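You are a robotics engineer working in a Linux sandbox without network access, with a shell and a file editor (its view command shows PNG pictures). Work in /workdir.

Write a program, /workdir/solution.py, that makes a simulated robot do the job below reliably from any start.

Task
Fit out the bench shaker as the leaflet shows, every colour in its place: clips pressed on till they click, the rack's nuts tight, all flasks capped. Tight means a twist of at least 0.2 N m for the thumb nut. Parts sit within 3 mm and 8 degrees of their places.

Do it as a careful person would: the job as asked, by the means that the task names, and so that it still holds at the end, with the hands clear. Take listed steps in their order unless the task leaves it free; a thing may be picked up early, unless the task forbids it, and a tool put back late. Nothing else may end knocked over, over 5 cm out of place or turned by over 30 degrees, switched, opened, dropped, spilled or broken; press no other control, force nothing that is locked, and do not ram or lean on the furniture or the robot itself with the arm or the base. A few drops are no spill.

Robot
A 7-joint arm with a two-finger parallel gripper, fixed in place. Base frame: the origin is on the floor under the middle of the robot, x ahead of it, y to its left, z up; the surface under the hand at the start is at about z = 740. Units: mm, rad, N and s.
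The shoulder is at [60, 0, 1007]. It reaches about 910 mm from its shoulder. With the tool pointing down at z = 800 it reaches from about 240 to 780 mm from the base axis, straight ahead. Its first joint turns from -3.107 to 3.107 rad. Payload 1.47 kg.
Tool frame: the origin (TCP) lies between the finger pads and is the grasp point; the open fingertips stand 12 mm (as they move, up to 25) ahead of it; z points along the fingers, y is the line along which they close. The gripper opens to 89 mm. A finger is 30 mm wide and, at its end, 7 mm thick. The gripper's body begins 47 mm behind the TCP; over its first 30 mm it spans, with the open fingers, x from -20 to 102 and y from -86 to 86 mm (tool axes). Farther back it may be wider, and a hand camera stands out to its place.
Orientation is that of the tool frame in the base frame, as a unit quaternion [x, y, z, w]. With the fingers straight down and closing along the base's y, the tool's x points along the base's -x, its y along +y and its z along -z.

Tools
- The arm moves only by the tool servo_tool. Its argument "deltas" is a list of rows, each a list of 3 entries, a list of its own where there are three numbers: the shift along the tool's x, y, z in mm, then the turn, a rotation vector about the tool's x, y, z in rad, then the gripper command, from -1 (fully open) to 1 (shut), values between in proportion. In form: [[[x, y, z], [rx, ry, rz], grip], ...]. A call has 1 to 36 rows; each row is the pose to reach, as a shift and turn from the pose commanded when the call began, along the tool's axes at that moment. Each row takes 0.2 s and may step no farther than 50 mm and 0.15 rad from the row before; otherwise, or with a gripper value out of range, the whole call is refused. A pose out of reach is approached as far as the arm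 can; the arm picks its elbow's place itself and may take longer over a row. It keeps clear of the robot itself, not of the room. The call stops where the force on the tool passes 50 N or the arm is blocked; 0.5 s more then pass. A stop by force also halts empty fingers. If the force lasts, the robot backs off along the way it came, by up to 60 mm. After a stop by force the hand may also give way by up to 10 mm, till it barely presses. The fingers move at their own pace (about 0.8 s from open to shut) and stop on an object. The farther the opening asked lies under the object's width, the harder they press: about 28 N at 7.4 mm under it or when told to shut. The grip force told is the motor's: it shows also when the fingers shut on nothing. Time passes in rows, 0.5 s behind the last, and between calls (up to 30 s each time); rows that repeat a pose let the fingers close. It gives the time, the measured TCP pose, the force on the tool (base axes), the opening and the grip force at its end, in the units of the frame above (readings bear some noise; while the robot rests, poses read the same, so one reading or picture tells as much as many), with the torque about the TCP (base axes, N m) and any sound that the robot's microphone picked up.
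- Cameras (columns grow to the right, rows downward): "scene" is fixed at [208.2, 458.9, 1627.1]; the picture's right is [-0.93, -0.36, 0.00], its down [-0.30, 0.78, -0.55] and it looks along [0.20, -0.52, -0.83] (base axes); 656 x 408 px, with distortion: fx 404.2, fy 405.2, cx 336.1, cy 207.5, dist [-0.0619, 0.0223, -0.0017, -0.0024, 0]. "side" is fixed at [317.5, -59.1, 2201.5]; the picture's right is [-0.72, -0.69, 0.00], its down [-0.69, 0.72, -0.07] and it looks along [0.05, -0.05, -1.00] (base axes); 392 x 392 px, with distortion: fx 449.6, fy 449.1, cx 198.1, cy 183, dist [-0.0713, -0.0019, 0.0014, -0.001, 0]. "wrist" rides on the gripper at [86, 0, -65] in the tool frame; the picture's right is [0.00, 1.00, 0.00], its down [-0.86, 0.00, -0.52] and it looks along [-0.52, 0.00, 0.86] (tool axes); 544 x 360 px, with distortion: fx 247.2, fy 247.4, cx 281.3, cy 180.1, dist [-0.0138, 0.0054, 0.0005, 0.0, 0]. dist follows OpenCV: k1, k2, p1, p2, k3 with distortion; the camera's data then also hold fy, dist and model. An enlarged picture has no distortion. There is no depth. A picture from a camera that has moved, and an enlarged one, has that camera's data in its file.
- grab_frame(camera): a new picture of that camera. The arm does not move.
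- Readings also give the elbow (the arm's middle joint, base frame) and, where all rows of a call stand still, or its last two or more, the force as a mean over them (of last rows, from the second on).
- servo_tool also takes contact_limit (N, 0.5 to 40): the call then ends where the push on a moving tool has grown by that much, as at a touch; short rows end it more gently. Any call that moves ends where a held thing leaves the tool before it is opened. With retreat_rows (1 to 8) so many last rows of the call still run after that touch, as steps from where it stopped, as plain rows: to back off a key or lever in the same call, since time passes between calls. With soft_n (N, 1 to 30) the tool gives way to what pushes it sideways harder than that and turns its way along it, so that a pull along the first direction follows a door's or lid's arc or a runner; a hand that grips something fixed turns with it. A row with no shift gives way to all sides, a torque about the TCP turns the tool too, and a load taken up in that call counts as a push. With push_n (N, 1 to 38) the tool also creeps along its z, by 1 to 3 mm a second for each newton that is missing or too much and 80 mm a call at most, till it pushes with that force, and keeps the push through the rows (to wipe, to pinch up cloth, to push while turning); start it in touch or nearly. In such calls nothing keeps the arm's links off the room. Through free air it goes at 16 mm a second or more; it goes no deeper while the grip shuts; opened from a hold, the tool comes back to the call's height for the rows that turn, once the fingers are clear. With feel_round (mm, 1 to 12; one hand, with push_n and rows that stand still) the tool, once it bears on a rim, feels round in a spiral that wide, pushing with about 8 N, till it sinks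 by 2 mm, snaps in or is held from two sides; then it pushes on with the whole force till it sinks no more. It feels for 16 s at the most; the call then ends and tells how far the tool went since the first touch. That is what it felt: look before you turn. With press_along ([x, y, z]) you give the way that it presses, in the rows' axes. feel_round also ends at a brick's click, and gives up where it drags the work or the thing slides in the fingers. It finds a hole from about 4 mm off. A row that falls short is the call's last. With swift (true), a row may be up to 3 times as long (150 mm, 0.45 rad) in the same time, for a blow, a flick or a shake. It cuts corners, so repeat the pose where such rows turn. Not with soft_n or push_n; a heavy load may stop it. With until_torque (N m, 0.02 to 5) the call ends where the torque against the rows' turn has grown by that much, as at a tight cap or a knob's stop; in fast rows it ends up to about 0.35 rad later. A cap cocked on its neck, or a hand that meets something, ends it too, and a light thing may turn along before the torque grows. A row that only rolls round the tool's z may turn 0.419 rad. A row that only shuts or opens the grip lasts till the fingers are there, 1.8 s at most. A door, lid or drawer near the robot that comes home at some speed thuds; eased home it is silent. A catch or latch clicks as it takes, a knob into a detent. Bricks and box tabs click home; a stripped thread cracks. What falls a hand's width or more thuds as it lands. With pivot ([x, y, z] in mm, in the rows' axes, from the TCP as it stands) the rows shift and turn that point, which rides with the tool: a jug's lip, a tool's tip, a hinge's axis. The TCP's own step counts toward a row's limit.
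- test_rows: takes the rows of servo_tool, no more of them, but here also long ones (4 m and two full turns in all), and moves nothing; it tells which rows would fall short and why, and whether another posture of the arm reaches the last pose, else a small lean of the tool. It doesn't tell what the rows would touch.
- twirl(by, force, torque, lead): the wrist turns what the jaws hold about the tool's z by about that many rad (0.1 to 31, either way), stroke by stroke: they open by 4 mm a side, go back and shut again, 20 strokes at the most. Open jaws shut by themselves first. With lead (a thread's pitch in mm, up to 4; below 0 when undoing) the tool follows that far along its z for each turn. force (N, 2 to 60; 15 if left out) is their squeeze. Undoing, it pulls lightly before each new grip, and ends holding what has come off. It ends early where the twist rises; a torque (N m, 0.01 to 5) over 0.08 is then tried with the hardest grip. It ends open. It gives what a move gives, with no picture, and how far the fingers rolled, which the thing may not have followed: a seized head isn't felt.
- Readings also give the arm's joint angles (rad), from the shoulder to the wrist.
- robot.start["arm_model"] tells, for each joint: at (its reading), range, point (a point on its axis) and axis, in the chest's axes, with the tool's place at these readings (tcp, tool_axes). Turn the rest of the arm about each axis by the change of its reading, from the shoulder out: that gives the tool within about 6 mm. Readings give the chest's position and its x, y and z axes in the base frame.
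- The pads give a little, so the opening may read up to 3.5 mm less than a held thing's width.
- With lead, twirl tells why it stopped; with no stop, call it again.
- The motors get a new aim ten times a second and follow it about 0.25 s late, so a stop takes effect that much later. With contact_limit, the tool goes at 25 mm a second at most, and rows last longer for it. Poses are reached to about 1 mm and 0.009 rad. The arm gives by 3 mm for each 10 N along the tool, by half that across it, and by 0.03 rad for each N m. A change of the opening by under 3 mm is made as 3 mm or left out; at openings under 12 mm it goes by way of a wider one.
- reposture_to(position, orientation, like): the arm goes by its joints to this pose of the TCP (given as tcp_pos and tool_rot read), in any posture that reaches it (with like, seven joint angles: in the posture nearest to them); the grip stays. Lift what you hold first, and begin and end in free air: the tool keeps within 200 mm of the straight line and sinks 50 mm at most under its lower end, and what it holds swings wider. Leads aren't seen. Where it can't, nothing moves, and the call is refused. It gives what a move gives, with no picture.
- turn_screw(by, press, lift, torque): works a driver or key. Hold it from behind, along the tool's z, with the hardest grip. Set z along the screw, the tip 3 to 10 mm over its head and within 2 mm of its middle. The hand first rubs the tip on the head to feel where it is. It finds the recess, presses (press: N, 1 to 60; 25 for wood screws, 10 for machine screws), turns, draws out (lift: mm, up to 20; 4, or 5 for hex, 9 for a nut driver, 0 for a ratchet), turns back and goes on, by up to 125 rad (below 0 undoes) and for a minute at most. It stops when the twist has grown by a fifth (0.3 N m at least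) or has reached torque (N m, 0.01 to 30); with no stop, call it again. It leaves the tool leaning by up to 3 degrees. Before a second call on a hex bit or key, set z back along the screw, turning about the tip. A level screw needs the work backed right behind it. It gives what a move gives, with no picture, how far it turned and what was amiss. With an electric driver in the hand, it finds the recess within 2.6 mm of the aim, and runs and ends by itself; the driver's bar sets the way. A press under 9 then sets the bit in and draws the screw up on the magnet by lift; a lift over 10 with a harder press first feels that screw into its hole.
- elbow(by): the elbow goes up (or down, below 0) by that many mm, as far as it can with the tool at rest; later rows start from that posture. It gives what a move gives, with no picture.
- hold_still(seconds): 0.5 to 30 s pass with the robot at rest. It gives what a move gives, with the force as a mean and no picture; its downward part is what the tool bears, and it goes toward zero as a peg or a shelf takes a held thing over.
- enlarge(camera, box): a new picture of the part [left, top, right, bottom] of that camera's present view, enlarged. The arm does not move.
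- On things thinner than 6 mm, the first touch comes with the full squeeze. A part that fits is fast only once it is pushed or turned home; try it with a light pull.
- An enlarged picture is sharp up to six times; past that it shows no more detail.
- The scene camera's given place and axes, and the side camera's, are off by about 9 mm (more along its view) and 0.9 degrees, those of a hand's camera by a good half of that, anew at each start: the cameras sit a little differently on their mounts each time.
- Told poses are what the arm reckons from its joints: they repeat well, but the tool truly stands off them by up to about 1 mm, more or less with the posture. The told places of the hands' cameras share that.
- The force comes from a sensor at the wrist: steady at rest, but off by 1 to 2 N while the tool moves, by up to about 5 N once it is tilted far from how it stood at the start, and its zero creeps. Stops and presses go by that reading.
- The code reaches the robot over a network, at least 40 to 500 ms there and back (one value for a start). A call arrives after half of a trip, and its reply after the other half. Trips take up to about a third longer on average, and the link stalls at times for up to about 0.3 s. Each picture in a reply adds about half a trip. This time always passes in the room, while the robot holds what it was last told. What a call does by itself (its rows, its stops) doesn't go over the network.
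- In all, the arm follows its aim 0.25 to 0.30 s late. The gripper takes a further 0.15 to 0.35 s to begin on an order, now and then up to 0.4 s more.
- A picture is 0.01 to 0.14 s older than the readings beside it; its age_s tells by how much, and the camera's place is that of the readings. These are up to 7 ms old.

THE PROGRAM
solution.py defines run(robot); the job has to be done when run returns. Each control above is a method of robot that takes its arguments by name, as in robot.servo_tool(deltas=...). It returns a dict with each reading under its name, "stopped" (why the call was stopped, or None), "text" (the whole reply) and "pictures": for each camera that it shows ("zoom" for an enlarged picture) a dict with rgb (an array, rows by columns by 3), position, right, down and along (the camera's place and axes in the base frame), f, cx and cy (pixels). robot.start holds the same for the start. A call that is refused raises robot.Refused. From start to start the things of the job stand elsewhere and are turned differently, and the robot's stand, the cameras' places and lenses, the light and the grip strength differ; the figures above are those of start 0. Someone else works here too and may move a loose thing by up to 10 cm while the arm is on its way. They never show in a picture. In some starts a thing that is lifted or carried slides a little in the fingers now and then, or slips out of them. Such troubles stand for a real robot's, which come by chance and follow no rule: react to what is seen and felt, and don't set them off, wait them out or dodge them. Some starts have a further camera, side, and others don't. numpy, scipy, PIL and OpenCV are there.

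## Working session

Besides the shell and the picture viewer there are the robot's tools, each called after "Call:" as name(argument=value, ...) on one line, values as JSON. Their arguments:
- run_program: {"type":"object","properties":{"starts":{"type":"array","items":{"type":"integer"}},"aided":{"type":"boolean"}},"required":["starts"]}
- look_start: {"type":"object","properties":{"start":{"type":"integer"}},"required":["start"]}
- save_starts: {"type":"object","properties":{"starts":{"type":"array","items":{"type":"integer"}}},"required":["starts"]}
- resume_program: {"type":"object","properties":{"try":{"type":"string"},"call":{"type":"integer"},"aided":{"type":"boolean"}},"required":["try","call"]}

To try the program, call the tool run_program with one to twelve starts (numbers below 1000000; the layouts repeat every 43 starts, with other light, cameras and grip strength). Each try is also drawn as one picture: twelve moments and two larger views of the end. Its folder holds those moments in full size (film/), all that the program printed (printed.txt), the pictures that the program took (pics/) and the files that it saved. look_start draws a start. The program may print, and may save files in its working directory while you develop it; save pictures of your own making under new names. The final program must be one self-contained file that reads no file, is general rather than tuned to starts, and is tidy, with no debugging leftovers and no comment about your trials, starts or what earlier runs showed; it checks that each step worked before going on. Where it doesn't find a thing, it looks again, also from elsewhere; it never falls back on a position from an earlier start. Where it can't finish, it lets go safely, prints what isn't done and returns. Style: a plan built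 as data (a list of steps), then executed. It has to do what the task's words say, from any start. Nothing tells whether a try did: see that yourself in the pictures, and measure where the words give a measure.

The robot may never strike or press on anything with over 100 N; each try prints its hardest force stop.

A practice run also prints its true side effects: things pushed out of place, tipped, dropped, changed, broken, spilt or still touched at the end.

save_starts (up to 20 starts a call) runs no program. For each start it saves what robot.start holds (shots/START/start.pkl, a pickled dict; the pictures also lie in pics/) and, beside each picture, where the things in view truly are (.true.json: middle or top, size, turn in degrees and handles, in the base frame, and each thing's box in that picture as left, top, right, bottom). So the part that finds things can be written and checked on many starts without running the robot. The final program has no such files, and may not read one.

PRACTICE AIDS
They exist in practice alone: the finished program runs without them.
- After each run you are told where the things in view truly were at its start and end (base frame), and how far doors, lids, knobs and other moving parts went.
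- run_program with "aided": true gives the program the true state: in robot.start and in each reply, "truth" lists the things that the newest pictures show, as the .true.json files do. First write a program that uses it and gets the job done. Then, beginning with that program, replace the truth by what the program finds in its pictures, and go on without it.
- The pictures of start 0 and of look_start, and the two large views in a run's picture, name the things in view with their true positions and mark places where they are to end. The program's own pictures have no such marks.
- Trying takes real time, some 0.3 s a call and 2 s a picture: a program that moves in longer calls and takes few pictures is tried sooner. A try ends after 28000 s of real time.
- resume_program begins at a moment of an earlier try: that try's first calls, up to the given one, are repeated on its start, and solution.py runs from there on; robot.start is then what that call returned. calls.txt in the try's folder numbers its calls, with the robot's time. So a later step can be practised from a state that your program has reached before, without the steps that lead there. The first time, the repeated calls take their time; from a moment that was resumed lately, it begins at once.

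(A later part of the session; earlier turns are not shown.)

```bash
    for stud in SNAP_STUDS:
        clips.append(Step('mount', CLIP, shift(*stud, 2.0)))
        plan += [clips[-1], Step('press', CLIP, shift(*stud), after=clips[-1])]
    tubes = [Step('mount', TUBE, shift(rack_line, y, 5.5), colour, rack) for y, colour in zip(SOCKETS, tube_colours)]
    flasks = [Step('mount', FLASK, clip.seat @ shift(z=6.0), colour, clip) for clip, colour in zip(clips, flask_colours)]
    caps = [Step('mount', CAP, flask.seat @ shift(z=58.5), flask.colour, flask) for flask in flasks]
    return plan + tubes[::-1] + flasks + caps[::-1]


class Fitter:
    """Carries out the steps."""

    def __init__(self, robot):
        self.bench = Bench(robot)
        self.arm = self.bench.arm
        self.grasp = None           # in which the load is held

    def prepare(self):
        """Finds the shaker, reads the leaflet and finds the parts; returns the plan."""
        bench = self.bench
        bench.shaker = bench.find_shaker()
        bench.calibrate_camera()
        plan = make_plan(*bench.read_leaflet())
        bench.berths = [(step.shape, self.seat_of(step)) for step in plan if step.action == 'mount']
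        bench.take_stock()
        note('cal', bench.shaker.at, np.degrees(yaw_of(bench.shaker.pose)).round(2), self.arm.mount_error[:3, 3], turn_of(self.arm.mount_error) * 1000)
        note([(str(p), round(p.quality, 2)) for p in bench.parts], len(bench.parts))
        return plan

    def seat_of(self, step):
        return self.bench.shaker.pose @ step.seat

    # -- picking and placing

    def loose_part(self, step):
        """The part for a step: of the right kind and colour, not mounted yet, and the nearest to its seat."""
        bench, seat = self.bench, self.seat_of(step)[:3, 3]
        loose = [part for part in bench.stock(step.shape) if part.colour == step.colour and part not in bench.shaker.riders]
        part = min(loose, key=lambda one: norm(one.at - seat), default=None) or bench.hunt(step.shape, step.colour, seat)
        if part is None:
            raise Trouble('it is not to be found')
        return part

    def approach(self, part, move):
        """Sets the open fingers round the part, looking on the way whether it is still there."""
        bench, arm, expected = self.bench, self.arm, part.pose
        tool, hover = inv(expected) @ move.start.tool, inv(expected) @ move.start.hover
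        arm.grip(move.grasp.width + JAW_ROOM)
        bench.travel(move.start.hover)
        seen = bench.sight(part, 8.0)
        note('hover', part, 'q', round(part.quality, 2), 'off', (inv(expected) @ part.pose)[:3, 3], truth_off(part))
        if not seen:
            bench.find_again(part)
        if not seen or norm(part.at - expected[:3, 3]) > 4:
            raise Trouble(f'the {part} is not where it was')
        expected = part.pose
        arm.go(expected @ hover)
        arm.go(expected @ tool, 4.5, contact_limit=5)
        seen = bench.sight(part, 4.0)
        miss = norm((inv(part.pose @ tool) @ arm.tool)[:3, 3])
        note('low', part, 'q', round(part.quality, 2), 'off', (inv(expected) @ part.pose)[:3, 3], 'tool off', (inv(part.pose @ tool) @ arm.tool)[:3, 3])
        if not seen or miss > 3.5:
            arm.go(expected @ hover)
            bench.find_again(part, close_by=True)
            raise Trouble(f'the fingers have not got round the {part}')

    def pick(self, part, move):
        bench, arm, grasp = self.bench, self.arm, move.grasp
        self.approach(part, move)
        arm.grip(0)
        note('grip', arm.opening, arm.reply['finger_force'], arm.reply['contact_force'])
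        way_out = (move.start.hover - move.start.tool)[:3, 3]
        if abs(arm.opening - grasp.width) > 4.5:
            arm.grip(grasp.width + JAW_ROOM)
            arm.go(pose(way_out) @ arm.tool, 10.0)
            bench.find_again(part, close_by=True)
            raise Trouble(f'the fingers have not closed on the {part} as they should')
        turn = min(turns_of(part.shape), key=lambda one: norm(turn_of(inv(part.pose @ one @ grasp.taking) @ arm.tool)))
        found = carry(inv(arm.tool) @ part.pose @ turn, grasp.pinch) - carry(inv(grasp.holding), grasp.pinch)
        bench.load, bench.hold, bench.held_width = part, pose(found * (1, 0, 1)) @ inv(grasp.holding), arm.opening
        self.grasp = grasp
        if way_out[2] < 0.99 * HOVER:
            arm.go(pose(0.7 * way_out) @ arm.tool, 5.0, contact_limit=15)
            bench.check_load()

    def let_go(self):
        arm = self.arm
        arm.grip(self.bench.held_width + JAW_ROOM)
        self.bench.load = None
        arm.go(backed_off(arm.tool, HOVER), 10.0)

    def put(self, place):
        """Brings the load to a pose (in the shaker's frame), sets it down there and lets go."""
        bench, arm, part = self.bench, self.arm, self.bench.load
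        fits = any(kind is part.shape and norm((bench.shaker.pose @ place - berth)[:3, 3]) < 5 for kind, berth in bench.berths)
        entry = HANDLING[part.shape].entry * fits

        def goal(height):
            return above(bench.shaker.pose @ place @ inv(bench.hold), height)

        bench.bring(goal(entry + 12))
        for _ in range(3):
            for _ in range(3):
                bench.sight_load()
                if fits and place[2, 3] > -1:
                    bench.sight_shaker(place)
                miss = inv(bench.shaker.pose @ place) @ arm.tool @ bench.hold
                note('off', miss[:3, 3])
                arm.go(goal(entry + 6), 4.5, contact_limit=4)
                bench.check_load()
                if norm(miss[:2, 3]) < 1 or not fits:
                    break
            arm.lower(goal(0), SET_DOWN)
            bench.check_load()
            short = arm.tool[2, 3] - goal(0)[2, 3]
            note('down', (arm.tool - goal(0))[:3, 3], arm.reply['contact_force'], arm.reply['moment'])
            if short < 4 or not fits:
                part.move(bench.shaker.pose @ place)
                self.let_go()
                return
            arm.go(goal(entry + 12), 5.0)
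            bench.check_load()
        raise Trouble(f'the {part} does not go down into its place')

    def confirm(self, part, step):
        """Looks whether a part under the hand sits at a step's seat; if so, it counts as mounted there."""
        bench, seat = self.bench, self.seat_of(step)
        seen = bench.sight(part, 4.0)
        note('placed', part, 'q', round(part.quality, 2), 'off', (inv(seat) @ part.pose)[:3, 3], truth_off(part))
        if not seen or norm(part.at - seat[:3, 3]) > 2.5:
            part = bench.find_again(part, close_by=True)
        if part is None or not sits_at(part, seat):
            raise Trouble('it does not sit in its place')
        self.attach(part, step)

    def attach(self, part, step):
        step.part = part
        if part not in self.bench.shaker.riders:
            self.bench.shaker.riders.append(part)

    def reach_over(self, part, height, opening):
        """Brings the upright hand over a mounted part and looks; returns the tool's pose for the fingertips at that height."""
        bench, arm = self.bench, self.arm
        arm.grip(opening)
        at, chooser = part.at + (0, 0, height + tip_ahead(opening)), Chooser(bench, part)
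        for lean in range(0, 7):
            tools = np.array([tool_pose(at, yaw_of(part.pose @ turn), deg(lean)) for turn in turns_of(part.shape)])
            stand = chooser.stand(tools, opening)
            if stand.cost < np.inf:
                break
        else:
            raise Trouble(f'the hand cannot get at the {part}')
        expected = part.pose
        bench.travel(above(stand.tool, 35))
        seen = bench.sight(part, 3.0)
        note('over', part, 'lean', lean, 'q', round(part.quality, 2), 'off', (inv(expected) @ part.pose)[:3, 3])
        if not seen:
            raise Trouble(f'the {part} is not in its place')
        return part.pose @ inv(expected) @ stand.tool

    # -- the steps

    def mount(self, step):
        """Takes a part to its seat; one that lies badly is first laid down for a better grip."""
        bench, arm = self.bench, self.arm
        for _ in range(4):
            part, seat = self.loose_part(step), self.seat_of(step)
            if sits_at(part, seat):
                return self.attach(part, step)
            move = Chooser(bench, part).choose(seat)
            self.pick(part, move)
            clicks = arm.clicks
            self.put(inv(bench.shaker.pose) @ move.place)
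            if sits_at(part, seat):
                step.clicked = arm.clicks > clicks
                return self.confirm(part, step)
            bench.find_again(part, close_by=True)
        raise Trouble('it does not come to lie so that it can be gripped for its place')

    def tighten(self, step):
        arm, nut, opening = self.arm, step.after.part, HANDLING[NUT].grips[0].width + JAW_ROOM
        arm.go(self.reach_over(nut, 30, opening), 4.0, contact_limit=5)
        for _ in range(6):
            reply = arm.read(arm.robot.twirl(by=25, force=15, torque=NUT_TORQUE, lead=NUT_PITCH))
            if tight := 'torque asked for' in reply['text']:
                break
        arm.grip(opening)
        arm.go(above(arm.tool, HOVER), 10.0)
        if not tight:
            raise Trouble('the twist has not risen as far as it should')
        nut.move(self.seat_of(step))
        self.confirm(nut, step)

    def press(self, step):
        arm, clip = self.arm, step.after.part
        if not step.after.clicked:
            tool = self.reach_over(clip, 7.5, 0)
            clicks = arm.clicks
            arm.go(above(tool, 6), 8.0, contact_limit=5)
            arm.lower(tool, 4)
            note('touch', arm.tool[:3, 3] - tool[:3, 3])
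            for force in PRESSES:
                if arm.clicks == clicks:
                    arm.follow([arm.tool] * 10, push_n=force, soft_n=4)
                    note('pressed', arm.tool[:3, 3] - tool[:3, 3], arm.reply['contact_force'])
            arm.go(above(arm.tool, 20), 4.0)
            arm.go(above(tool, HOVER))
            note('risen', arm.tool[:3, 3] - tool[:3, 3], arm.reply['contact_force'])
            if arm.clicks == clicks:
                raise Trouble('it has not clicked')
        clip.move(clip.pose @ shift(z=self.seat_of(step)[2, 3] - clip.at[2]))

    # -- carrying on

    def recover(self):
        """After a trouble: gets the hand empty and clear, and finds what it has lost or laid aside."""
        bench, arm, part = self.bench, self.arm, self.bench.load
        if part is not None:
            arm.follow([arm.tool] * 3)
            part.move(arm.tool @ bench.hold)
            note('LOST' if arm.opening < bench.held_width - 5 else 'ASIDE', part, part.at)
            if arm.opening < bench.held_width - 5:
                bench.load = None
                arm.go(above(arm.tool, HOVER), 10.0, contact_limit=10)
                arm.grip(FULLY_OPEN)
                bench.find_again(part)
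            else:
                self.lay_aside()
        if max(abs(arm.joints[2]), abs(arm.joints[4])) > 1.5:
            bench.travel(above(arm.tool, bench.top.at[2] + 330 - arm.tool[2, 3]))
            arm.unwind()

    def lay_aside(self):
        """Sets the load down on free ground or, failing that, on what is under it."""
        bench, arm, part = self.bench, self.arm, self.bench.load
        held = Grasp(inv(bench.hold), inv(bench.hold), self.grasp.pinch, bench.held_width, 0.0)
        seat = next(place for kind, place in bench.berths if kind is part.shape)
        try:
            self.put(inv(bench.shaker.pose) @ Chooser(bench, part).choose(seat, held).place)
        except Trouble:
            arm.go(above(arm.tool, -200), 3.0, contact_limit=4)
            part.move(arm.tool @ bench.hold)
            self.let_go()
        bench.find_again(part, close_by=True)

    def carry_out(self, step):
        for _ in range(ATTEMPTS):
            note('=====', step)
            try:
                if self.bench.load:
                    self.recover()
                getattr(self, step.action)(step)
                step.done = True
                return
            except (Trouble, self.arm.robot.Refused) as trouble:
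                note('TROUBLE', trouble)
                print(f'{step}: {trouble}')
                with suppress(Trouble, self.arm.robot.Refused):
                    self.recover()
            finally:
                self.arm.out_of_reach.clear()

    def withdraw(self):
        arm = self.arm
        azimuth, _, _, twist = arm.bearings(arm.tool)[:4]
        self.bench.travel(arm.pose_at(np.array([azimuth, 400, self.bench.top.at[2] + 330, twist, 0, 0, 0])))
        arm.grip(FULLY_OPEN)


E
sed -i 's/^import itertools$/import itertools\nfrom contextlib import suppress/' dev/src/10_geometry.py
cat > dev/src/90_run.py <<'E'
def run(robot):
    fitter = Fitter(robot)
    plan = fitter.prepare()
    for step in plan:
        if step.after is None or step.after.done:
            fitter.carry_out(step)
    fitter.withdraw()
    print('not done:', [str(step) for step in plan if not step.done])
E
python3 - <<'E'
p='/workdir/dev/debug.py'; s=open(p).read()
s=s.replace("for t in [b.shaker,b.drawing,*b.parts] if t is not None]","for t in [b.shaker,b.drawing,*b.parts,*b.trays,*b.holders] if t is not None]")
s=s.replace('''t=min(T,key=lambda t:norm(np.array(t['centre'])-part.at))
    return f"true-est {(np.r_[t['centre'][:2],t['foot_top_z'][0]]-part.at).round(1).tolist()} tilt {t['tilt']}"''','''t=min(T,key=lambda t:norm(np.array(t['centre'])-part.middle))
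    return f"true-est {(t['centre']-part.middle).round(1).tolist()} tilt {t['tilt']}"''')
s=s.replace("n not in('servo_tool','enlarge') or any('reach' in x for x in r)","n not in('servo_tool','enlarge','test_rows') or any(('reach' in x and 'every' not in x) or 'short' in x for x in r)")
s=s.replace("l.startswith(('stopped:','fingers','out of','felt','the '))","l.startswith(('stopped:','fingers','out of','felt','the ','would'))")
open(p,'w').write(s)
p='/workdir/dev/lib.py'; s=open(p).read()
s=s.replace("CAP,DRAWING)}","CAP,DRAWING,TRAY,CUP,PEG)}")
s=s.replace("a.last_joint=np.pi-(yaw_of(a.tool)-az)%(2*np.pi)","a.joints=[0]*6+[np.pi-(yaw_of(a.tool)-az)%(2*np.pi)]; a.out_of_reach=[]; a.can_follow=lambda p: True")
s=s.replace("b.shaker,b.drawing,b.parts=T[0],T[1],T[2:];","b.shaker,b.drawing,b.parts=T[0],T[1],[t for t in T if t.shape in HANDLING]; b.trays=[t for t in T if t.shape is TRAY]; b.holders=[t for t in T if t.shape in (CUP,PEG)]; b.top=Thing(BENCH,T[0].pose@shift(z=-BENCH_DEPTH)); b.gone=set(); b.dark_grey=np.array([75.,73,70]); b.berths=[(s.shape,T[0].pose@s.seat) for s in make_plan(TUBE_COLOURS,FLASK_COLOURS) if s.action=='mount']+[(TUBE if t.shape is CUP else NUT,t.pose) for t in b.holders];")
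open(p,'w').write(s)
E
dev/build.sh
cat > /tmp/t7.py <<'E'
exec(open('/workdir/dev/lib.py').read())
# offline: plan every pick and low way of a recorded layout
run=sys.argv[1]
V=loadviews(run); first=next(i for i,v in enumerate(V) if v['by'].startswith('sight')); f=mkfitter(V[first]); b=f.bench; a=f.arm
parts=b.parts; b.parts=[]
sv=[mkview(v) for v in V[:first] if v['by'].startswith('survey')][:6]
for side,views in ((-1,sv[:3]),(1,sv[3:])): b.find_tray(carry(b.shaker.pose,(-60,side*315,-TRAY_DEPTH)),views)
for p in parts: b.add(p)
ims=[]
for step in make_plan(TUBE_COLOURS,FLASK_COLOURS):
    if step.action!='mount': continue
    t0=time.time(); part=f.loose_part(step); seat=f.seat_of(step); m=Chooser(b,part).choose(seat); t1=time.time()
    a.tool=m.start.tool; a.opening=m.grasp.width; b.load=part; b.hold=inv(m.grasp.holding)
    goal=above(m.place@m.grasp.holding,HANDLING[part.shape].entry+12)
    W=b.low_way(goal,12); t2=time.time(); S=Solids(b.obstacles(part))
    cl=[S.distance(carry(w,np.vstack([carry(b.hold,part.shape.skin),*hand_skin(round(a.opening))]))) for w in W]
    P=np.array([carry(inv(b.shaker.pose)@w@b.hold,(0,0,0)) for w in W]); st=norm(np.diff(P,axis=0),axis=1)
    print('    t',round(t1-t0,1),round(t2-t1,1),'rows',len(W),'len',round(st.sum()),'maxstep',st.max().round(1),'minclear',round(min(cl[10:-3]),1),'zmax',P[:,2].max().round())
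    rel=b.relief(part); s=np.arange(-450,450,2.); X,Y=np.meshgrid(-np.arange(-150,260,2.),-s,indexing='ij'); H=rel.heights[rel.cells(carry(b.shaker.pose,np.stack([X,Y,0*X],-1)))]
    im=cv2.cvtColor(((H-735)*1.35).clip(0,255).astype(np.uint8),cv2.COLOR_GRAY2BGR)
    for p in P: cv2.circle(im,(int((450-p[1])/2),int((150-p[0])/2)),1,tuple(map(int,cv2.applyColorMap(np.uint8([[np.clip((p[2]+70)*1.4,0,255)]]),cv2.COLORMAP_JET)[0,0])),-1)
    ims.append(im)
    part.move(seat); b.shaker.riders.append(part); b.load=None; a.tool=above(goal,30); a.opening=40
mont(ims,4)
E
python3 /tmp/t7.py 013_start10
```

```text
1853 solution.py
tray 0.87 [ -60.089 -315.169  -69.5  ]
tray 0.75 [-68.531 305.795 -69.5  ]
move rack cost 8.7 lean -0.0 gcost 1.4 from [158.   0.  -0.  -0.] to [114.  -0.  -0.  -0.] place [52.  0.  0.] tilt 0.0
    t 7.9 0.7 rows 111 len 538 maxstep 7.9 minclear 7.8 zmax 51.0
move nut cost 0.1 lean -0.0 gcost 0.0 from [146.  -0.   0.   0.] to [135.  -0.  -0.  -0.] place [ 52. -93.  13.] tilt 0.0
    t 0.5 0.3 rows 87 len 443 maxstep 8.1 minclear 10.9 zmax 34.0
move nut cost 0.1 lean -0.0 gcost 0.0 from [116.   0.  -0.   0.] to [117.  -0.  -0.  -0.] place [52. 93. 13.] tilt 0.0
    t 0.1 0.2 rows 45 len 212 maxstep 7.0 minclear 11.1 zmax 34.0
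move clip cost 0.7 lean -0.0 gcost 0.0 from [138.  -0.   0.  -0.] to [101.  -0.  -0.  -0.] place [-42. 117.   2.] tilt 0.0
    t 0.7 0.4 rows 87 len 425 maxstep 7.3 minclear 11.9 zmax 21.0
move clip cost 2.4 lean 5.0 gcost 0.0 from [136.   0.   5.   0.] to [111.  -0.   5.  -0.] place [-42.  39.   2.] tilt 0.0
    t 0.1 0.4 rows 83 len 439 maxstep 8.1 minclear 9.6 zmax 21.0
move clip cost 0.2 lean -0.0 gcost 0.0 from [151.   0.  -0.   0.] to [120.  -0.  -0.  -0.] place [-42. -39.   2.] tilt 0.0
    t 0.1 0.3 rows 71 len 388 maxstep 7.5 minclear 9.2 zmax 21.0
move clip cost 2.2 lean -0.0 gcost 0.0 from [57.  0. -0.  0.] to [128.  -0.  -0.  -0.] place [ -42. -117.    2.] tilt 0.0
    t 0.1 0.3 rows 67 len 366 maxstep 7.8 minclear 10.6 zmax 21.0
move pink tube cost 0.0 lean -0.0 gcost 0.0 from [135.  -0.   0.  -0.] to [132.  -0.  -0.  -0.] place [ 52.  -56.    5.5] tilt 0.0
    t 0.3 0.3 rows 91 len 484 maxstep 7.2 minclear 0.0 zmax 52.0
move purple tube cost 1.1 lean -0.0 gcost 0.0 from [138.  -0.   0.  -0.] to [114.  -0.  -0.  -0.] place [ 52.  -28.    5.5] tilt 0.0
    t 0.1 0.3 rows 91 len 461 maxstep 6.7 minclear 0.7 zmax 52.0
move orange tube cost 1.1 lean -0.0 gcost 0.0 from [114.  -0.   0.  -0.] to [111.  -0.  -0.  -0.] place [52.   0.   5.5] tilt 0.0
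    t 0.1 0.3 rows 95 len 526 maxstep 7.9 minclear -0.2 zmax 52.0
move black tube cost 1.1 lean -0.0 gcost 0.0 from [118.   0.  -0.  -0.] to [109.  -0.  -0.  -0.] place [52.  28.   5.5] tilt 0.0
    t 0.1 0.3 rows 83 len 450 maxstep 7.2 minclear -0.1 zmax 52.0
move white tube cost 1.1 lean -0.0 gcost 0.0 from [107.   0.   0.   0.] to [106.  -0.  -0.  -0.] place [52.  56.   5.5] tilt 0.0
    t 0.1 0.3 rows 71 len 362 maxstep 6.7 minclear 0.1 zmax 52.0
move red flask cost 5.4 lean 20.0 gcost 0.0 from [170.  -0.  20.  -0.] to [176.  -0.  20.  -0.] place [-42. 117.   8.] tilt 0.0
    t 0.4 0.5 rows 117 len 598 maxstep 8.1 minclear 6.8 zmax 41.0
move yellow flask cost 0.0 lean -0.0 gcost 0.0 from [177.   0.   0.  -0.] to [171.  -0.  -0.   0.] place [-42.  39.   8.] tilt 0.0
    t 0.1 0.4 rows 85 len 481 maxstep 8.0 minclear 9.6 zmax 41.0
move green flask cost 0.0 lean -0.0 gcost 0.0 from [176.  -0.  -0.   0.] to [180.  -0.  -0.   0.] place [-42. -39.   8.] tilt 0.0
    t 0.1 0.3 rows 59 len 285 maxstep 6.7 minclear 6.5 zmax 41.0
move blue flask cost 0.0 lean -0.0 gcost 0.0 from [184.   0.  -0.   0.] to [188.  -0.  -0.   0.] place [ -42. -117.    8.] tilt 0.0
    t 0.1 0.4 rows 77 len 399 maxstep 7.8 minclear 12.5 zmax 41.0
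move blue cap cost 1.2 lean -0.0 gcost 0.0 from [175.  -0.  -0.   0.] to [173.  -0.  -0.  -0.] place [ -42.  -117.    66.5] tilt 0.0
    t 0.7 0.3 rows 103 len 571 maxstep 8.0 minclear 7.5 zmax 101.0
move green cap cost 1.2 lean -0.0 gcost 0.0 from [173.  -0.  -0.   0.] to [180.  -0.  -0.   0.] place [-42.  -39.   66.5] tilt 0.0
    t 0.2 0.2 rows 71 len 401 maxstep 7.8 minclear 9.5 zmax 101.0
move yellow cap cost 1.3 lean -0.0 gcost 0.0 from [220.   0.   0.  -0.] to [216.   0.  -0.   0.] place [-42.   39.   66.5] tilt 0.0
    t 0.4 0.2 rows 63 len 328 maxstep 7.2 minclear 7.0 zmax 101.0
move red cap cost 1.2 lean -0.0 gcost 0.0 from [204.   0.  -0.   0.] to [206.   0.  -0.  -0.] place [-42.  117.   66.5] tilt 0.0
    t 0.2 0.2 rows 75 len 417 maxstep 7.7 minclear 7.0 zmax 101.0
```

View /tmp/a.png

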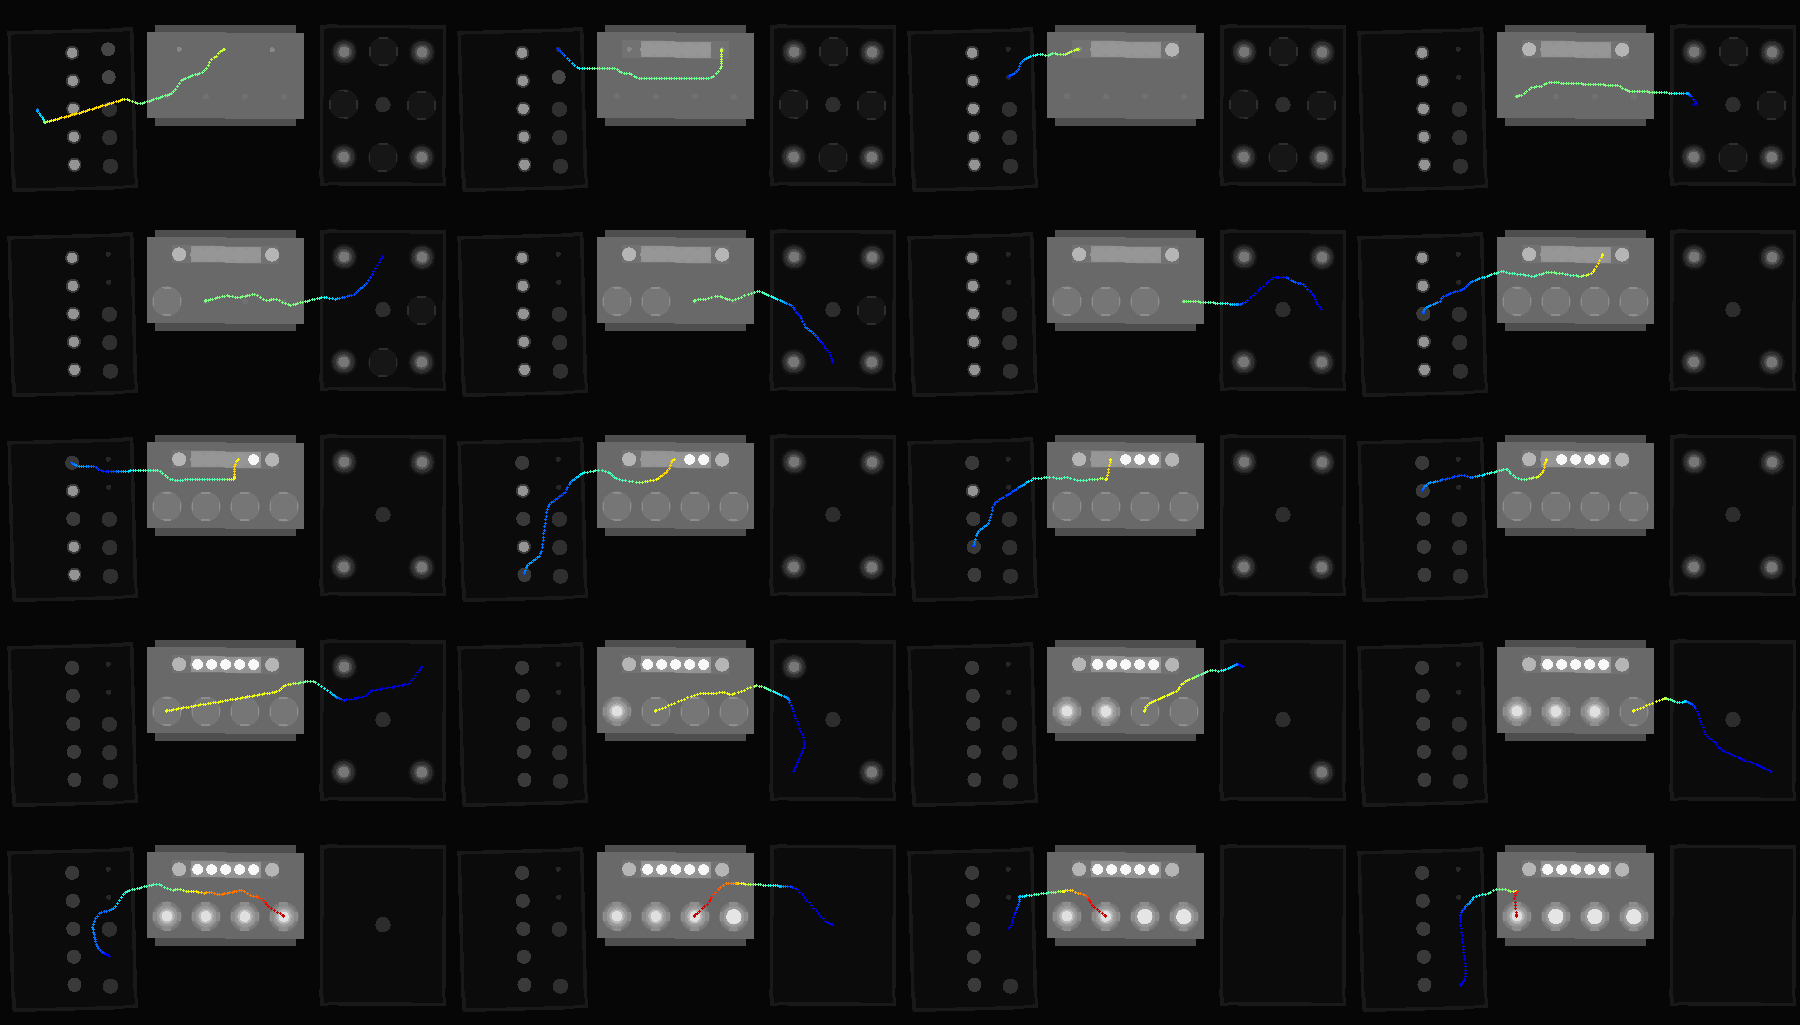

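```bash
cd /workdir && ls dev dev/src runs 2>/dev/null && wc -l dev/src/* && cat dev/build.sh && cat dev/debug.py && cat dev/src/10_geometry.py dev/src/20_shapes.py
```

```text
dev:
base0.py
build.sh
debug.py
dims.py
ex1.py
ex2.py
ex3.py
ex4.py
ex5.py
ex6.py
ex7.py
fit0.py
g2.py
geo.py
lib.py
old_shapes.py
showshots.py
src
src_v1

dev/src:
10_geometry.py
20_shapes.py
30_vision.py
40_arm.py
50_bench.py
55_moves.py
60_job.py
90_run.py

runs:
002_start1
005_start0
006_start0
007_start0
008_start0
009_start0
010_start10
010_start15
010_start26
010_start3
011_start26
011_start3
012_start0
012_start26
013_start10
013_start15
013_start18
013_start26
013_start3
013_start30
013_start34
013_start42
013_start5
013_start6
014_start10
014_start3
015_start0
  192 dev/src/10_geometry.py
  170 dev/src/20_shapes.py
  404 dev/src/30_vision.py
  151 dev/src/40_arm.py
  404 dev/src/50_bench.py
  176 dev/src/55_moves.py
  301 dev/src/60_job.py
    8 dev/src/90_run.py
 1806 total
#!/bin/bash
cd /workdir; cat dev/src/*.py > solution.py
[ "$1" = final ] || cat dev/debug.py $1 >> solution.py
python3 -m py_compile solution.py && wc -l solution.py

# ---- development only
import pickle, time, traceback, os, sys
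np.set_printoptions(suppress=True, linewidth=200, precision=2)
LOG=open('log.txt','w'); VIEWS=[]; STATE={}
def note(*a):
    print(f"[{STATE.get('t',0):.0f} #{STATE.get('calls',0)} v{len(VIEWS)-1}]",*a,file=LOG); LOG.flush()
def truth_of(part):
    return [t for t in (VIEWS[-1]['truth'] or []) if part.shape.name in t['name'] and part.colour in t['name']]
def truth_off(part):
    T=truth_of(part)
    if not T: return ''
    t=min(T,key=lambda t:norm(np.array(t['centre'])-part.middle))
    return f"true-est {(t['centre']-part.middle).round(1).tolist()} tilt {t['tilt']}"
_bi=Bench.__init__
def _init(self,robot): _bi(self,robot); STATE['bench']=self
Bench.__init__=_init
_look=Arm.look
def _l(self,points=None):
    v=_look(self,points); b=STATE['bench']; v.index=len(VIEWS); r=STATE['last']
    VIEWS.append(dict(pic=r['pictures']['zoom'],tool=self.tool,opening=self.opening,err=self.mount_error,by=sys._getframe(1).f_code.co_name+'/'+sys._getframe(2).f_code.co_name,truth=r.get('truth'),call=STATE.get('calls'),fits=[],
        things=[(t.shape.name,t.colour,t.pose.copy(),t is b.load,b.shaker is not None and t in b.shaker.riders) for t in [b.shaker,b.drawing,*b.parts,*b.trays,*b.holders] if t is not None],hold=b.hold))
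    return v
Arm.look=_l
_refine=refine
def refine(thing,views,*a,**k):
    r=_refine(thing,views,*a,**k)
    if len(views)==1: VIEWS[views[0].index]['fits'].append((thing.shape.name,thing.colour,thing.pose.copy(),thing.quality,[(o.shape.name,o.pose.copy()) for o in thing.riders]))
    return r
class Counter:
    def __init__(s,r): s.r=r; s.start=r.start; s.Refused=r.Refused
    def __getattr__(s,n):
        f=getattr(s.r,n)
        def g(**k):
            STATE['calls']=STATE.get('calls',0)+1; r=f(**k); STATE['last']=r; STATE['t']=r.get('time_s',STATE.get('t',0))
            if r.get('stopped') or r.get('heard') or n not in('servo_tool','enlarge','test_rows') or any(('reach' in x and 'every' not in x) or 'short' in x for x in r) or 'push_n' in k:
                note('   ',n,{a:b for a,b in k.items() if a!='deltas'},(r.get('stopped') or '')[:60],r.get('heard',''),r.get('tcp_pos'),'F',r.get('contact_force'),'op',r.get('opening'),[l for l in r['text'].split('\n') if l.startswith(('stopped:','fingers','out of','felt','the ','would')) and 'changed by as much' not in l])
            return r
        return g
_run=run
def run(robot):
    t=time.process_time()
    try: _run(Counter(robot))
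    except Exception: traceback.print_exc(file=LOG); print('CRASH',traceback.format_exc()[-300:])
    note('end; cpu',round(time.process_time()-t),'views',len(VIEWS)); LOG.close()
    for v in VIEWS: v['pic']=dict(v['pic'],rgb=cv2.imencode('.png',v['pic']['rgb'])[1])
    pickle.dump(VIEWS,open('views.pkl','wb'))
"""Fits out the bench shaker as its leaflet shows.

The hand camera finds the shaker, reads the leaflet and locates every part by
fitting edge models to its pictures.  The job is then built as a list of steps
and executed; each step looks before it grips, looks again before it puts down,
and checks its result.  Units are mm, rad, N and s; poses are 4 x 4 matrices.
"""
import itertools
from contextlib import suppress
from dataclasses import dataclass, field
from functools import cached_property, lru_cache

import cv2
import numpy as np
from scipy.ndimage import gaussian_filter1d, maximum_filter
from scipy.optimize import least_squares
from scipy.sparse import coo_matrix
from scipy.sparse.csgraph import dijkstra
from scipy.spatial.transform import Rotation

deg = np.radians
inv = np.linalg.inv
norm = np.linalg.norm


class Trouble(Exception):
    """A step has not worked."""


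# ------------------------------------------------------------------ geometry

def pose(at=(0, 0, 0), turn=(0, 0, 0)):
    matrix = np.eye(4)
    matrix[:3, :3] = Rotation.from_rotvec(turn).as_matrix()
    matrix[:3, 3] = at
    return matrix


def shift(x=0.0, y=0.0, z=0.0):
    return pose((x, y, z))


def spin(angle):
    return pose(turn=(0, 0, angle))


def tip(angle):
    return pose(turn=(0, angle, 0))


def carry(frame, points):
    return np.asarray(points, float) @ frame[:3, :3].T + frame[:3, 3]


def turn_of(frame):
    return Rotation.from_matrix(frame[:3, :3]).as_rotvec()


def yaw_of(frame):
    """The heading of a frame, read from its y axis so that a lean about it does not matter."""
    return np.arctan2(-frame[0, 1], frame[1, 1])


def tilt_between(frame, other):
    return np.arccos(np.clip(frame[:3, 2] @ other[:3, 2], -1, 1))


def heading(angle):
    return np.array([np.cos(angle), np.sin(angle), 0.0])


def wrapped(angle, period=2 * np.pi):
    return (angle + period / 2) % period - period / 2


def block(x, y, z):
    """A box from its three ranges, as centre, half sizes and a flag for 'round'."""
    spans = np.array([x, y, z], float)
    return [*spans.mean(1), *np.ptp(spans, axis=1) / 2, 0]


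def drum(radius, z, x=0.0, y=0.0):
    """A cylinder along z, in the same form as a block."""
    return [x, y, np.mean(z), radius, radius, np.ptp(z) / 2, 1]


class Solids:
    """Blocks and drums placed in the room, for clearance and for lines of sight."""

    def __init__(self, placed):
        pairs = [(frame, solid) for frame, solids in placed for solid in solids]
        self.axes = np.array([frame[:3, :3] for frame, _ in pairs])
        self.centre = np.array([carry(frame, solid[:3]) for frame, solid in pairs])
        self.half = np.array([solid[3:6] for _, solid in pairs])
        self.round = np.array([bool(solid[6]) for _, solid in pairs])
        self.extent = np.einsum('nij,nj->ni', np.abs(self.axes), self.half)

    def local(self, points, which=slice(None)):
        """The points in the frame of each solid: solids by points by 3."""
        return (points - self.centre[which, None]) @ self.axes[which]

    def distance(self, points, enough=30.0):
        """The least distance from the points to the solids, up to `enough`; below 0 inside."""
        reach = self.extent + enough
        near = ((self.centre + reach > points.min(0)) & (self.centre - reach < points.max(0))).all(1)
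        if not near.any():
            return enough
        local = self.local(points, near)
        x, y, z = np.moveaxis(np.abs(local) - self.half[near, None], -1, 0)
        side = np.where(self.round[near, None], np.hypot(local[..., 0], local[..., 1]) - self.half[near, :1],
                        corner_distance(x, y))
        return min(corner_distance(side, z).min(), enough)

    def hide(self, points, eye):
        """Which of the points the solids hide from the eye."""
        start = self.local(points)
        step = self.local(eye[None]) - start + 1e-9
        half = np.maximum(self.half - 0.3, 0.05)[:, None]
        cuts = np.stack([(-half - start) / step, (half - start) / step])
        enter, leave = cuts.min(0).max(-1), cuts.max(0).min(-1)
        speed = (step[..., :2] ** 2).sum(-1)
        middle = -(start[..., :2] * step[..., :2]).sum(-1) / speed
        spread = middle ** 2 - ((start[..., :2] ** 2).sum(-1) - half[..., 0] ** 2) / speed
        spread = np.where(self.round[:, None], np.sqrt(spread.clip(0)), np.inf)
        enter, leave = np.maximum(enter, middle - spread), np.minimum(leave, middle + spread)
        return (np.maximum(enter, 0) < np.minimum(leave, 1)).any(0)


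def corner_distance(a, b):
    """The signed distance to a solid that ends at two faces, from those to the faces."""
    return np.hypot(a.clip(0), b.clip(0)) + np.maximum(a, b).clip(None, 0)


def skin(solids, step=8.0):
    """Points all over the faces of solids."""
    points = []
    for *centre, half_x, half_y, half_z, is_round in solids:
        half = np.array([half_x, half_y, half_z])
        for axis in range(3):
            lines = [np.linspace(-1, 1, 2 + (k != axis) * int(2 * half[k] / step)) for k in range(3)]
            unit = np.stack(np.meshgrid(*lines), -1).reshape(-1, 3)
            if is_round:
                unit[:, :2] /= norm(unit[:, :2], axis=1, keepdims=True).clip(1)
            points.append(centre + unit * half)
    return np.unique(np.concatenate(points), axis=0)


class Relief:
    """The height of the topmost surface all over the bench, in square cells."""

    CELL = 2.0

    def __init__(self, points, centre, floor):
        self.corner = centre[:2] - 450 * self.CELL
        heights = np.full((900, 900), floor, np.float32)
        np.maximum.at(heights, self.cells(points), points[:, 2].astype(np.float32))
        self.heights = cv2.morphologyEx(heights, cv2.MORPH_CLOSE, np.ones((3, 3)))

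    def cells(self, points):
        index = ((points[..., :2] - self.corner) / self.CELL).round().astype(int).clip(0, 899)
        return index[..., 0], index[..., 1]

    def disc(self, radius):
        return cv2.getStructuringElement(cv2.MORPH_ELLIPSE, (2 * round(radius / self.CELL) + 1,) * 2)

    def highest(self, radius):
        """For each cell, the highest surface within the radius."""
        return cv2.dilate(self.heights, self.disc(radius))

    def lowest(self, radius):
        return cv2.erode(self.heights, self.disc(radius))


def cheapest_way(costs, axes, first, last):
    """The nodes of the cheapest way through a lattice with these axes and these costs for each mm."""
    numbers = np.arange(costs.size).reshape(costs.shape)
    links = []
    for step in list(itertools.product((-1, 0, 1), repeat=3))[14:]:
        here, there = (tuple(slice(int(k * side > 0), -1 if k * side < 0 else None) for k in step) for side in (-1, 1))
        weights = (costs[here] + costs[there]) * (norm(step @ axes) + 0.5)
        links.append([values[np.isfinite(weights)] for values in (weights, numbers[here], numbers[there])])
    weights, *ends = map(np.concatenate, zip(*links))
    graph = coo_matrix((weights, ends), (costs.size,) * 2)
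    totals, onward = dijkstra(graph, False, numbers[tuple(last)], return_predecessors=True)
    nodes = [numbers[tuple(first)]]
    if np.isinf(totals[nodes[0]]):
        raise Trouble('there is no free way')
    while onward[nodes[-1]] >= 0:
        nodes.append(onward[nodes[-1]])
    return np.transpose(np.unravel_index(nodes, costs.shape))


# ------------------------------------------------------------------ shapes
# An edge is cut into pieces of five points each.  A part's frame stands in the
# middle of its foot, z up; the shaker's lies in the middle of the platform's
# top, x to the back and y to the left.

def piece_steps(pieces):
    return (np.arange(pieces * 5) + 0.5).reshape(pieces, 5, 1) / (pieces * 5)


def rim(radius, z, x=0.0, y=0.0):
    angle = 2 * np.pi * piece_steps(int(np.clip(radius * 1.6, 8, 28)))
    return np.concatenate([x + radius * np.cos(angle), y + radius * np.sin(angle), z + 0 * angle], axis=-1)


def line(start, end, piece=6.0):
    start, end = np.array(start, float), np.array(end, float)
    return start + (end - start) * piece_steps(max(int(norm(end - start) / piece), 1))


def outline(half_x, half_y, z):
    corners = [(half_x, half_y, z), (-half_x, half_y, z), (-half_x, -half_y, z), (half_x, -half_y, z)]
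    return [line(corners[k - 1], corners[k], 8.0) for k in range(4)]


@dataclass(eq=False)
class Shape:
    name: str
    solids: list                    # what the hand must keep clear of, and what blocks the view
    marks: list                     # edges that stay where they are from wherever one looks
    walls: list = ()                # round walls (radius, z, radius, z, x, y), whose outlines show
    plates: list = ()               # plates (half length, half width, z, z), whose outlines show
    paint: np.ndarray = None        # points that bear the thing's colour
    period: float = 0.0             # the least turn that leaves it unchanged; 0 if it is round
    lying: float = 90.0             # its tilt on its side, in degrees

    def edges(self, eye):
        """All edges, with the outlines of the walls as seen from the eye (given in this frame)."""
        found = list(self.marks)
        for half_x, half_y, low, high in self.plates:
            facing = (eye[0] > half_x, eye[1] > half_y, eye[0] < -half_x, eye[1] < -half_y)
            found += [outline(half_x, half_y, low if facing[k] else high)[k] for k in range(4)]
        for r0, z0, r1, z1, x, y in self.walls:
            away = eye[:2] - (x, y)
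            cosine = (r0 + (r1 - r0) / (z1 - z0) * (eye[2] - z0)) / max(norm(away), 1e-6)
            if abs(cosine) < 0.9:
                for side in (-1, 1):
                    out = heading(np.arctan2(away[1], away[0]) + side * np.arccos(cosine))
                    found.append(line(out * r0 + (x, y, z0), out * r1 + (x, y, z1), 4.0))
        return np.concatenate(found)

    @cached_property
    def corners(self):
        """The corners of the box round it."""
        solids = np.array(self.solids)
        low, high = (solids[:, :3] - solids[:, 3:6]).min(0), (solids[:, :3] + solids[:, 3:6]).max(0)
        return np.array(list(itertools.product(*zip(low, high))))

    @cached_property
    def middle(self):
        return self.corners.mean(0)

    @cached_property
    def skin(self):
        return skin(self.solids)

    @cached_property
    def fine_skin(self):
        return skin(self.solids, Relief.CELL)


SNAP_STUDS = [(-42.0, y) for y in (117.0, 39.0, -39.0, -117.0)]
THREADED_STUDS = [(52.0, y) for y in (93.0, -93.0)]
SOCKETS = [56.0, 28.0, 0.0, -28.0, -56.0]
TRAY_DEPTH = 69.5                   # of the trays' floors under the platform
BENCH_DEPTH = 73.5
QUARTERS = [spin(k * np.pi / 2) for k in range(4)]

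SHAKER = Shape(
    'shaker',
    solids=[block((-85, 85), (-156, 156), (-3.4, 0)), block((-100, 100), (-140, 140), (-BENCH_DEPTH, -20)),
            *[drum(5, (0, 5.8), x, y) for x, y in SNAP_STUDS], *[drum(4, (0, 21.7), x, y) for x, y in THREADED_STUDS]],
    marks=[*[rim(r, z, x, y) for x, y in SNAP_STUDS for r, z in ((5, 5.8), (3.5, 7.3))],
           *[rim(r, z, x, y) for x, y in THREADED_STUDS for r, z in ((4, 21.7), (3, 22.8))]],
    walls=[(4, 2, 4, 20, x, y) for x, y in THREADED_STUDS],
    plates=[(85, 156, -3.4, 0)],
    paint=rim(30, 0)[:, 0], period=2 * np.pi)
BENCH = Shape('bench', solids=[block((-900, 900), (-900, 900), (-200, 0))], marks=[])
TRAY = Shape(
    'tray',
    solids=[block((-160, 160), (-125, 125), (-4, 0)),
            *[block((side * 155, side * 160), (-125, 125), (0, 10)) for side in (-1, 1)],
            *[block((-160, 160), (side * 120, side * 125), (0, 10)) for side in (-1, 1)]],
    marks=[side[2:-2] for side in outline(159.8, 124.8, 9.8)], period=np.pi)
CUP = Shape('cup', solids=[drum(13, (0, 33))], marks=[])
PEG = Shape('peg', solids=[drum(4, (0, 20))], marks=[])
RACK = Shape(
    'rack',
    solids=[block((-105.8, 105.8), (-16.9, 16.9), (0, 6.2)), block((-69, 69), (-15, 15), (0, 30)),
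            *[drum(13.4, (0, 33), x) for x in SOCKETS]],
    marks=[*[rim(4.8, 6.2, x) for x in (-93, 93)], *[rim(r, 33, x) for x in SOCKETS for r in (13.4, 9.6)]],
    plates=[(105.8, 16.9, 0, 6.2)], period=np.pi)
NUT = Shape(
    'nut',
    solids=[drum(12.85, (29.3, 41.85)), drum(11.6, (30, 43)), drum(8, (0, 28))],
    marks=[rim(11.6, 43), rim(12.85, 41.85), rim(12.85, 29.3), rim(8, 0.3)],
    walls=[(12.85, 29, 12.85, 41, 0, 0), (8, 2, 8, 26, 0, 0)], lying=80.5)
CLIP = Shape(
    'clip',
    solids=[drum(28.6, (0, 7.5)), *[block((side * 26.4, side * 27.6), (-8, 8), (0, 25)) for side in (-1, 1)],
            *[block((-8, 8), (side * 26.4, side * 27.6), (0, 25)) for side in (-1, 1)]],
    marks=[rim(28.6, 7.5), rim(5.6, 7.5), rim(28.6, 0),
           *[carry(quarter, line((r, -7.5, z), (r, 7.5, z), 3.0))
             for quarter in QUARTERS for r, z in ((28.95, 28.7), (30.1, 28.3))]],
    period=np.pi / 2, lying=93.0)
TUBE = Shape(
    'tube',
    solids=[drum(9.5, (79, 98.7)), drum(8.3, (80, 100)), drum(7.9, (0, 80))],
    marks=[rim(8.3, 100), rim(9.5, 98.7), rim(9.5, 79)],
    walls=[(9.5, 77, 9.5, 98, 0, 0), (7.9, 36, 7.9, 74, 0, 0)],
    paint=np.concatenate([rim(9.5, z)[:, 0] for z in (82, 88, 94)]), lying=89.0)
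FLASK = Shape(
    'flask',
    solids=[drum(25.5, (0, 6.5)), drum(22, (0, 17)), drum(19.65, (0, 27.2)), drum(14.5, (0, 42.9)),
            drum(12.2, (0, 53)), drum(9.53, (0, 80))],
    marks=[rim(9.53, 80), rim(9.53, 63.2), rim(14.5, 42.9), rim(19.65, 27.2), rim(25.5, 6.5)],
    walls=[(19.65, 27.2, 14.5, 42.9, 0, 0), (9.53, 68, 9.53, 79, 0, 0)],
    paint=rim(17.4, 35)[:, 0], lying=102.0)
CAP = Shape(
    'cap',
    solids=[drum(14.2, (0, 23.4)), drum(12.72, (0, 25))],
    marks=[rim(12.72, 25), rim(14.2, 23.4), rim(14.2, 0), rim(11.6, 0)],
    walls=[(14.2, 1, 14.2, 23, 0, 0)],
    paint=np.concatenate([rim(14.5, z)[:, 0] for z in (10, 18)] + [rim(8, 25)[:, 0]]))

# The leaflet's drawing "from above" is the fitted-out platform at a smaller scale.
DRAWING_SCALE = 0.345
DRAWING = Shape(
    'leaflet', solids=[block((-47, 285), (-118, 320), (-60, 0))],
    marks=[DRAWING_SCALE * edge for edge in (
        *[line(piece[0, 0], piece[-1, -1], 20.0) for piece in outline(85, 156, 0)],
        *[rim(20, 0, x, y)[::2] for x, y in SNAP_STUDS], *[rim(12, 0, x, y)[::2] for x, y in THREADED_STUDS])])


def tip_ahead(opening):
    """How far the fingertips stand ahead of the TCP."""
    return np.sqrt(55.0 ** 2 - (opening / 2 - 8.9) ** 2) - 30.0


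def finger_solids(opening):
    """The fingers and their links in the tool frame, the two fingertips first."""
    end, inner = tip_ahead(opening), opening / 2
    links = [((-15, 15), (inner, inner + 7), (end - 12, end)),
             ((-15, 15), (inner, inner + 14), (end - 45, end - 12)),
             ((-16, 16), (inner, inner + 30), (end - 62, end - 44)),
             ((-12, 12), (20, 53 + 0.42 * opening), (end - 90, end - 60))]
    return [block(x, side * np.array(y), z) for x, y, z in links for side in (-1, 1)]


HAND_BODY = [block((-20, 33), (-50, 50), (-90, -47)), block((-38, 38), (-53, 53), (-260, -90)),
             block((-55, -30), (-18, 18), (-119, -81)), block((35, 80), (-6, 6), (-128, -85)),
             block((73, 101), (-15, 15), (-90, -64)), block((80, 108), (-15, 15), (-99, -75))]


@lru_cache(maxsize=None)
def hand_skin(opening):
    """Points on the fingertips, and on the rest of the hand."""
    fingers = finger_solids(opening)
    return skin(fingers[:2], 5.0), np.vstack([skin(fingers[2:], 10.0), skin(HAND_BODY, 15.0)])
```

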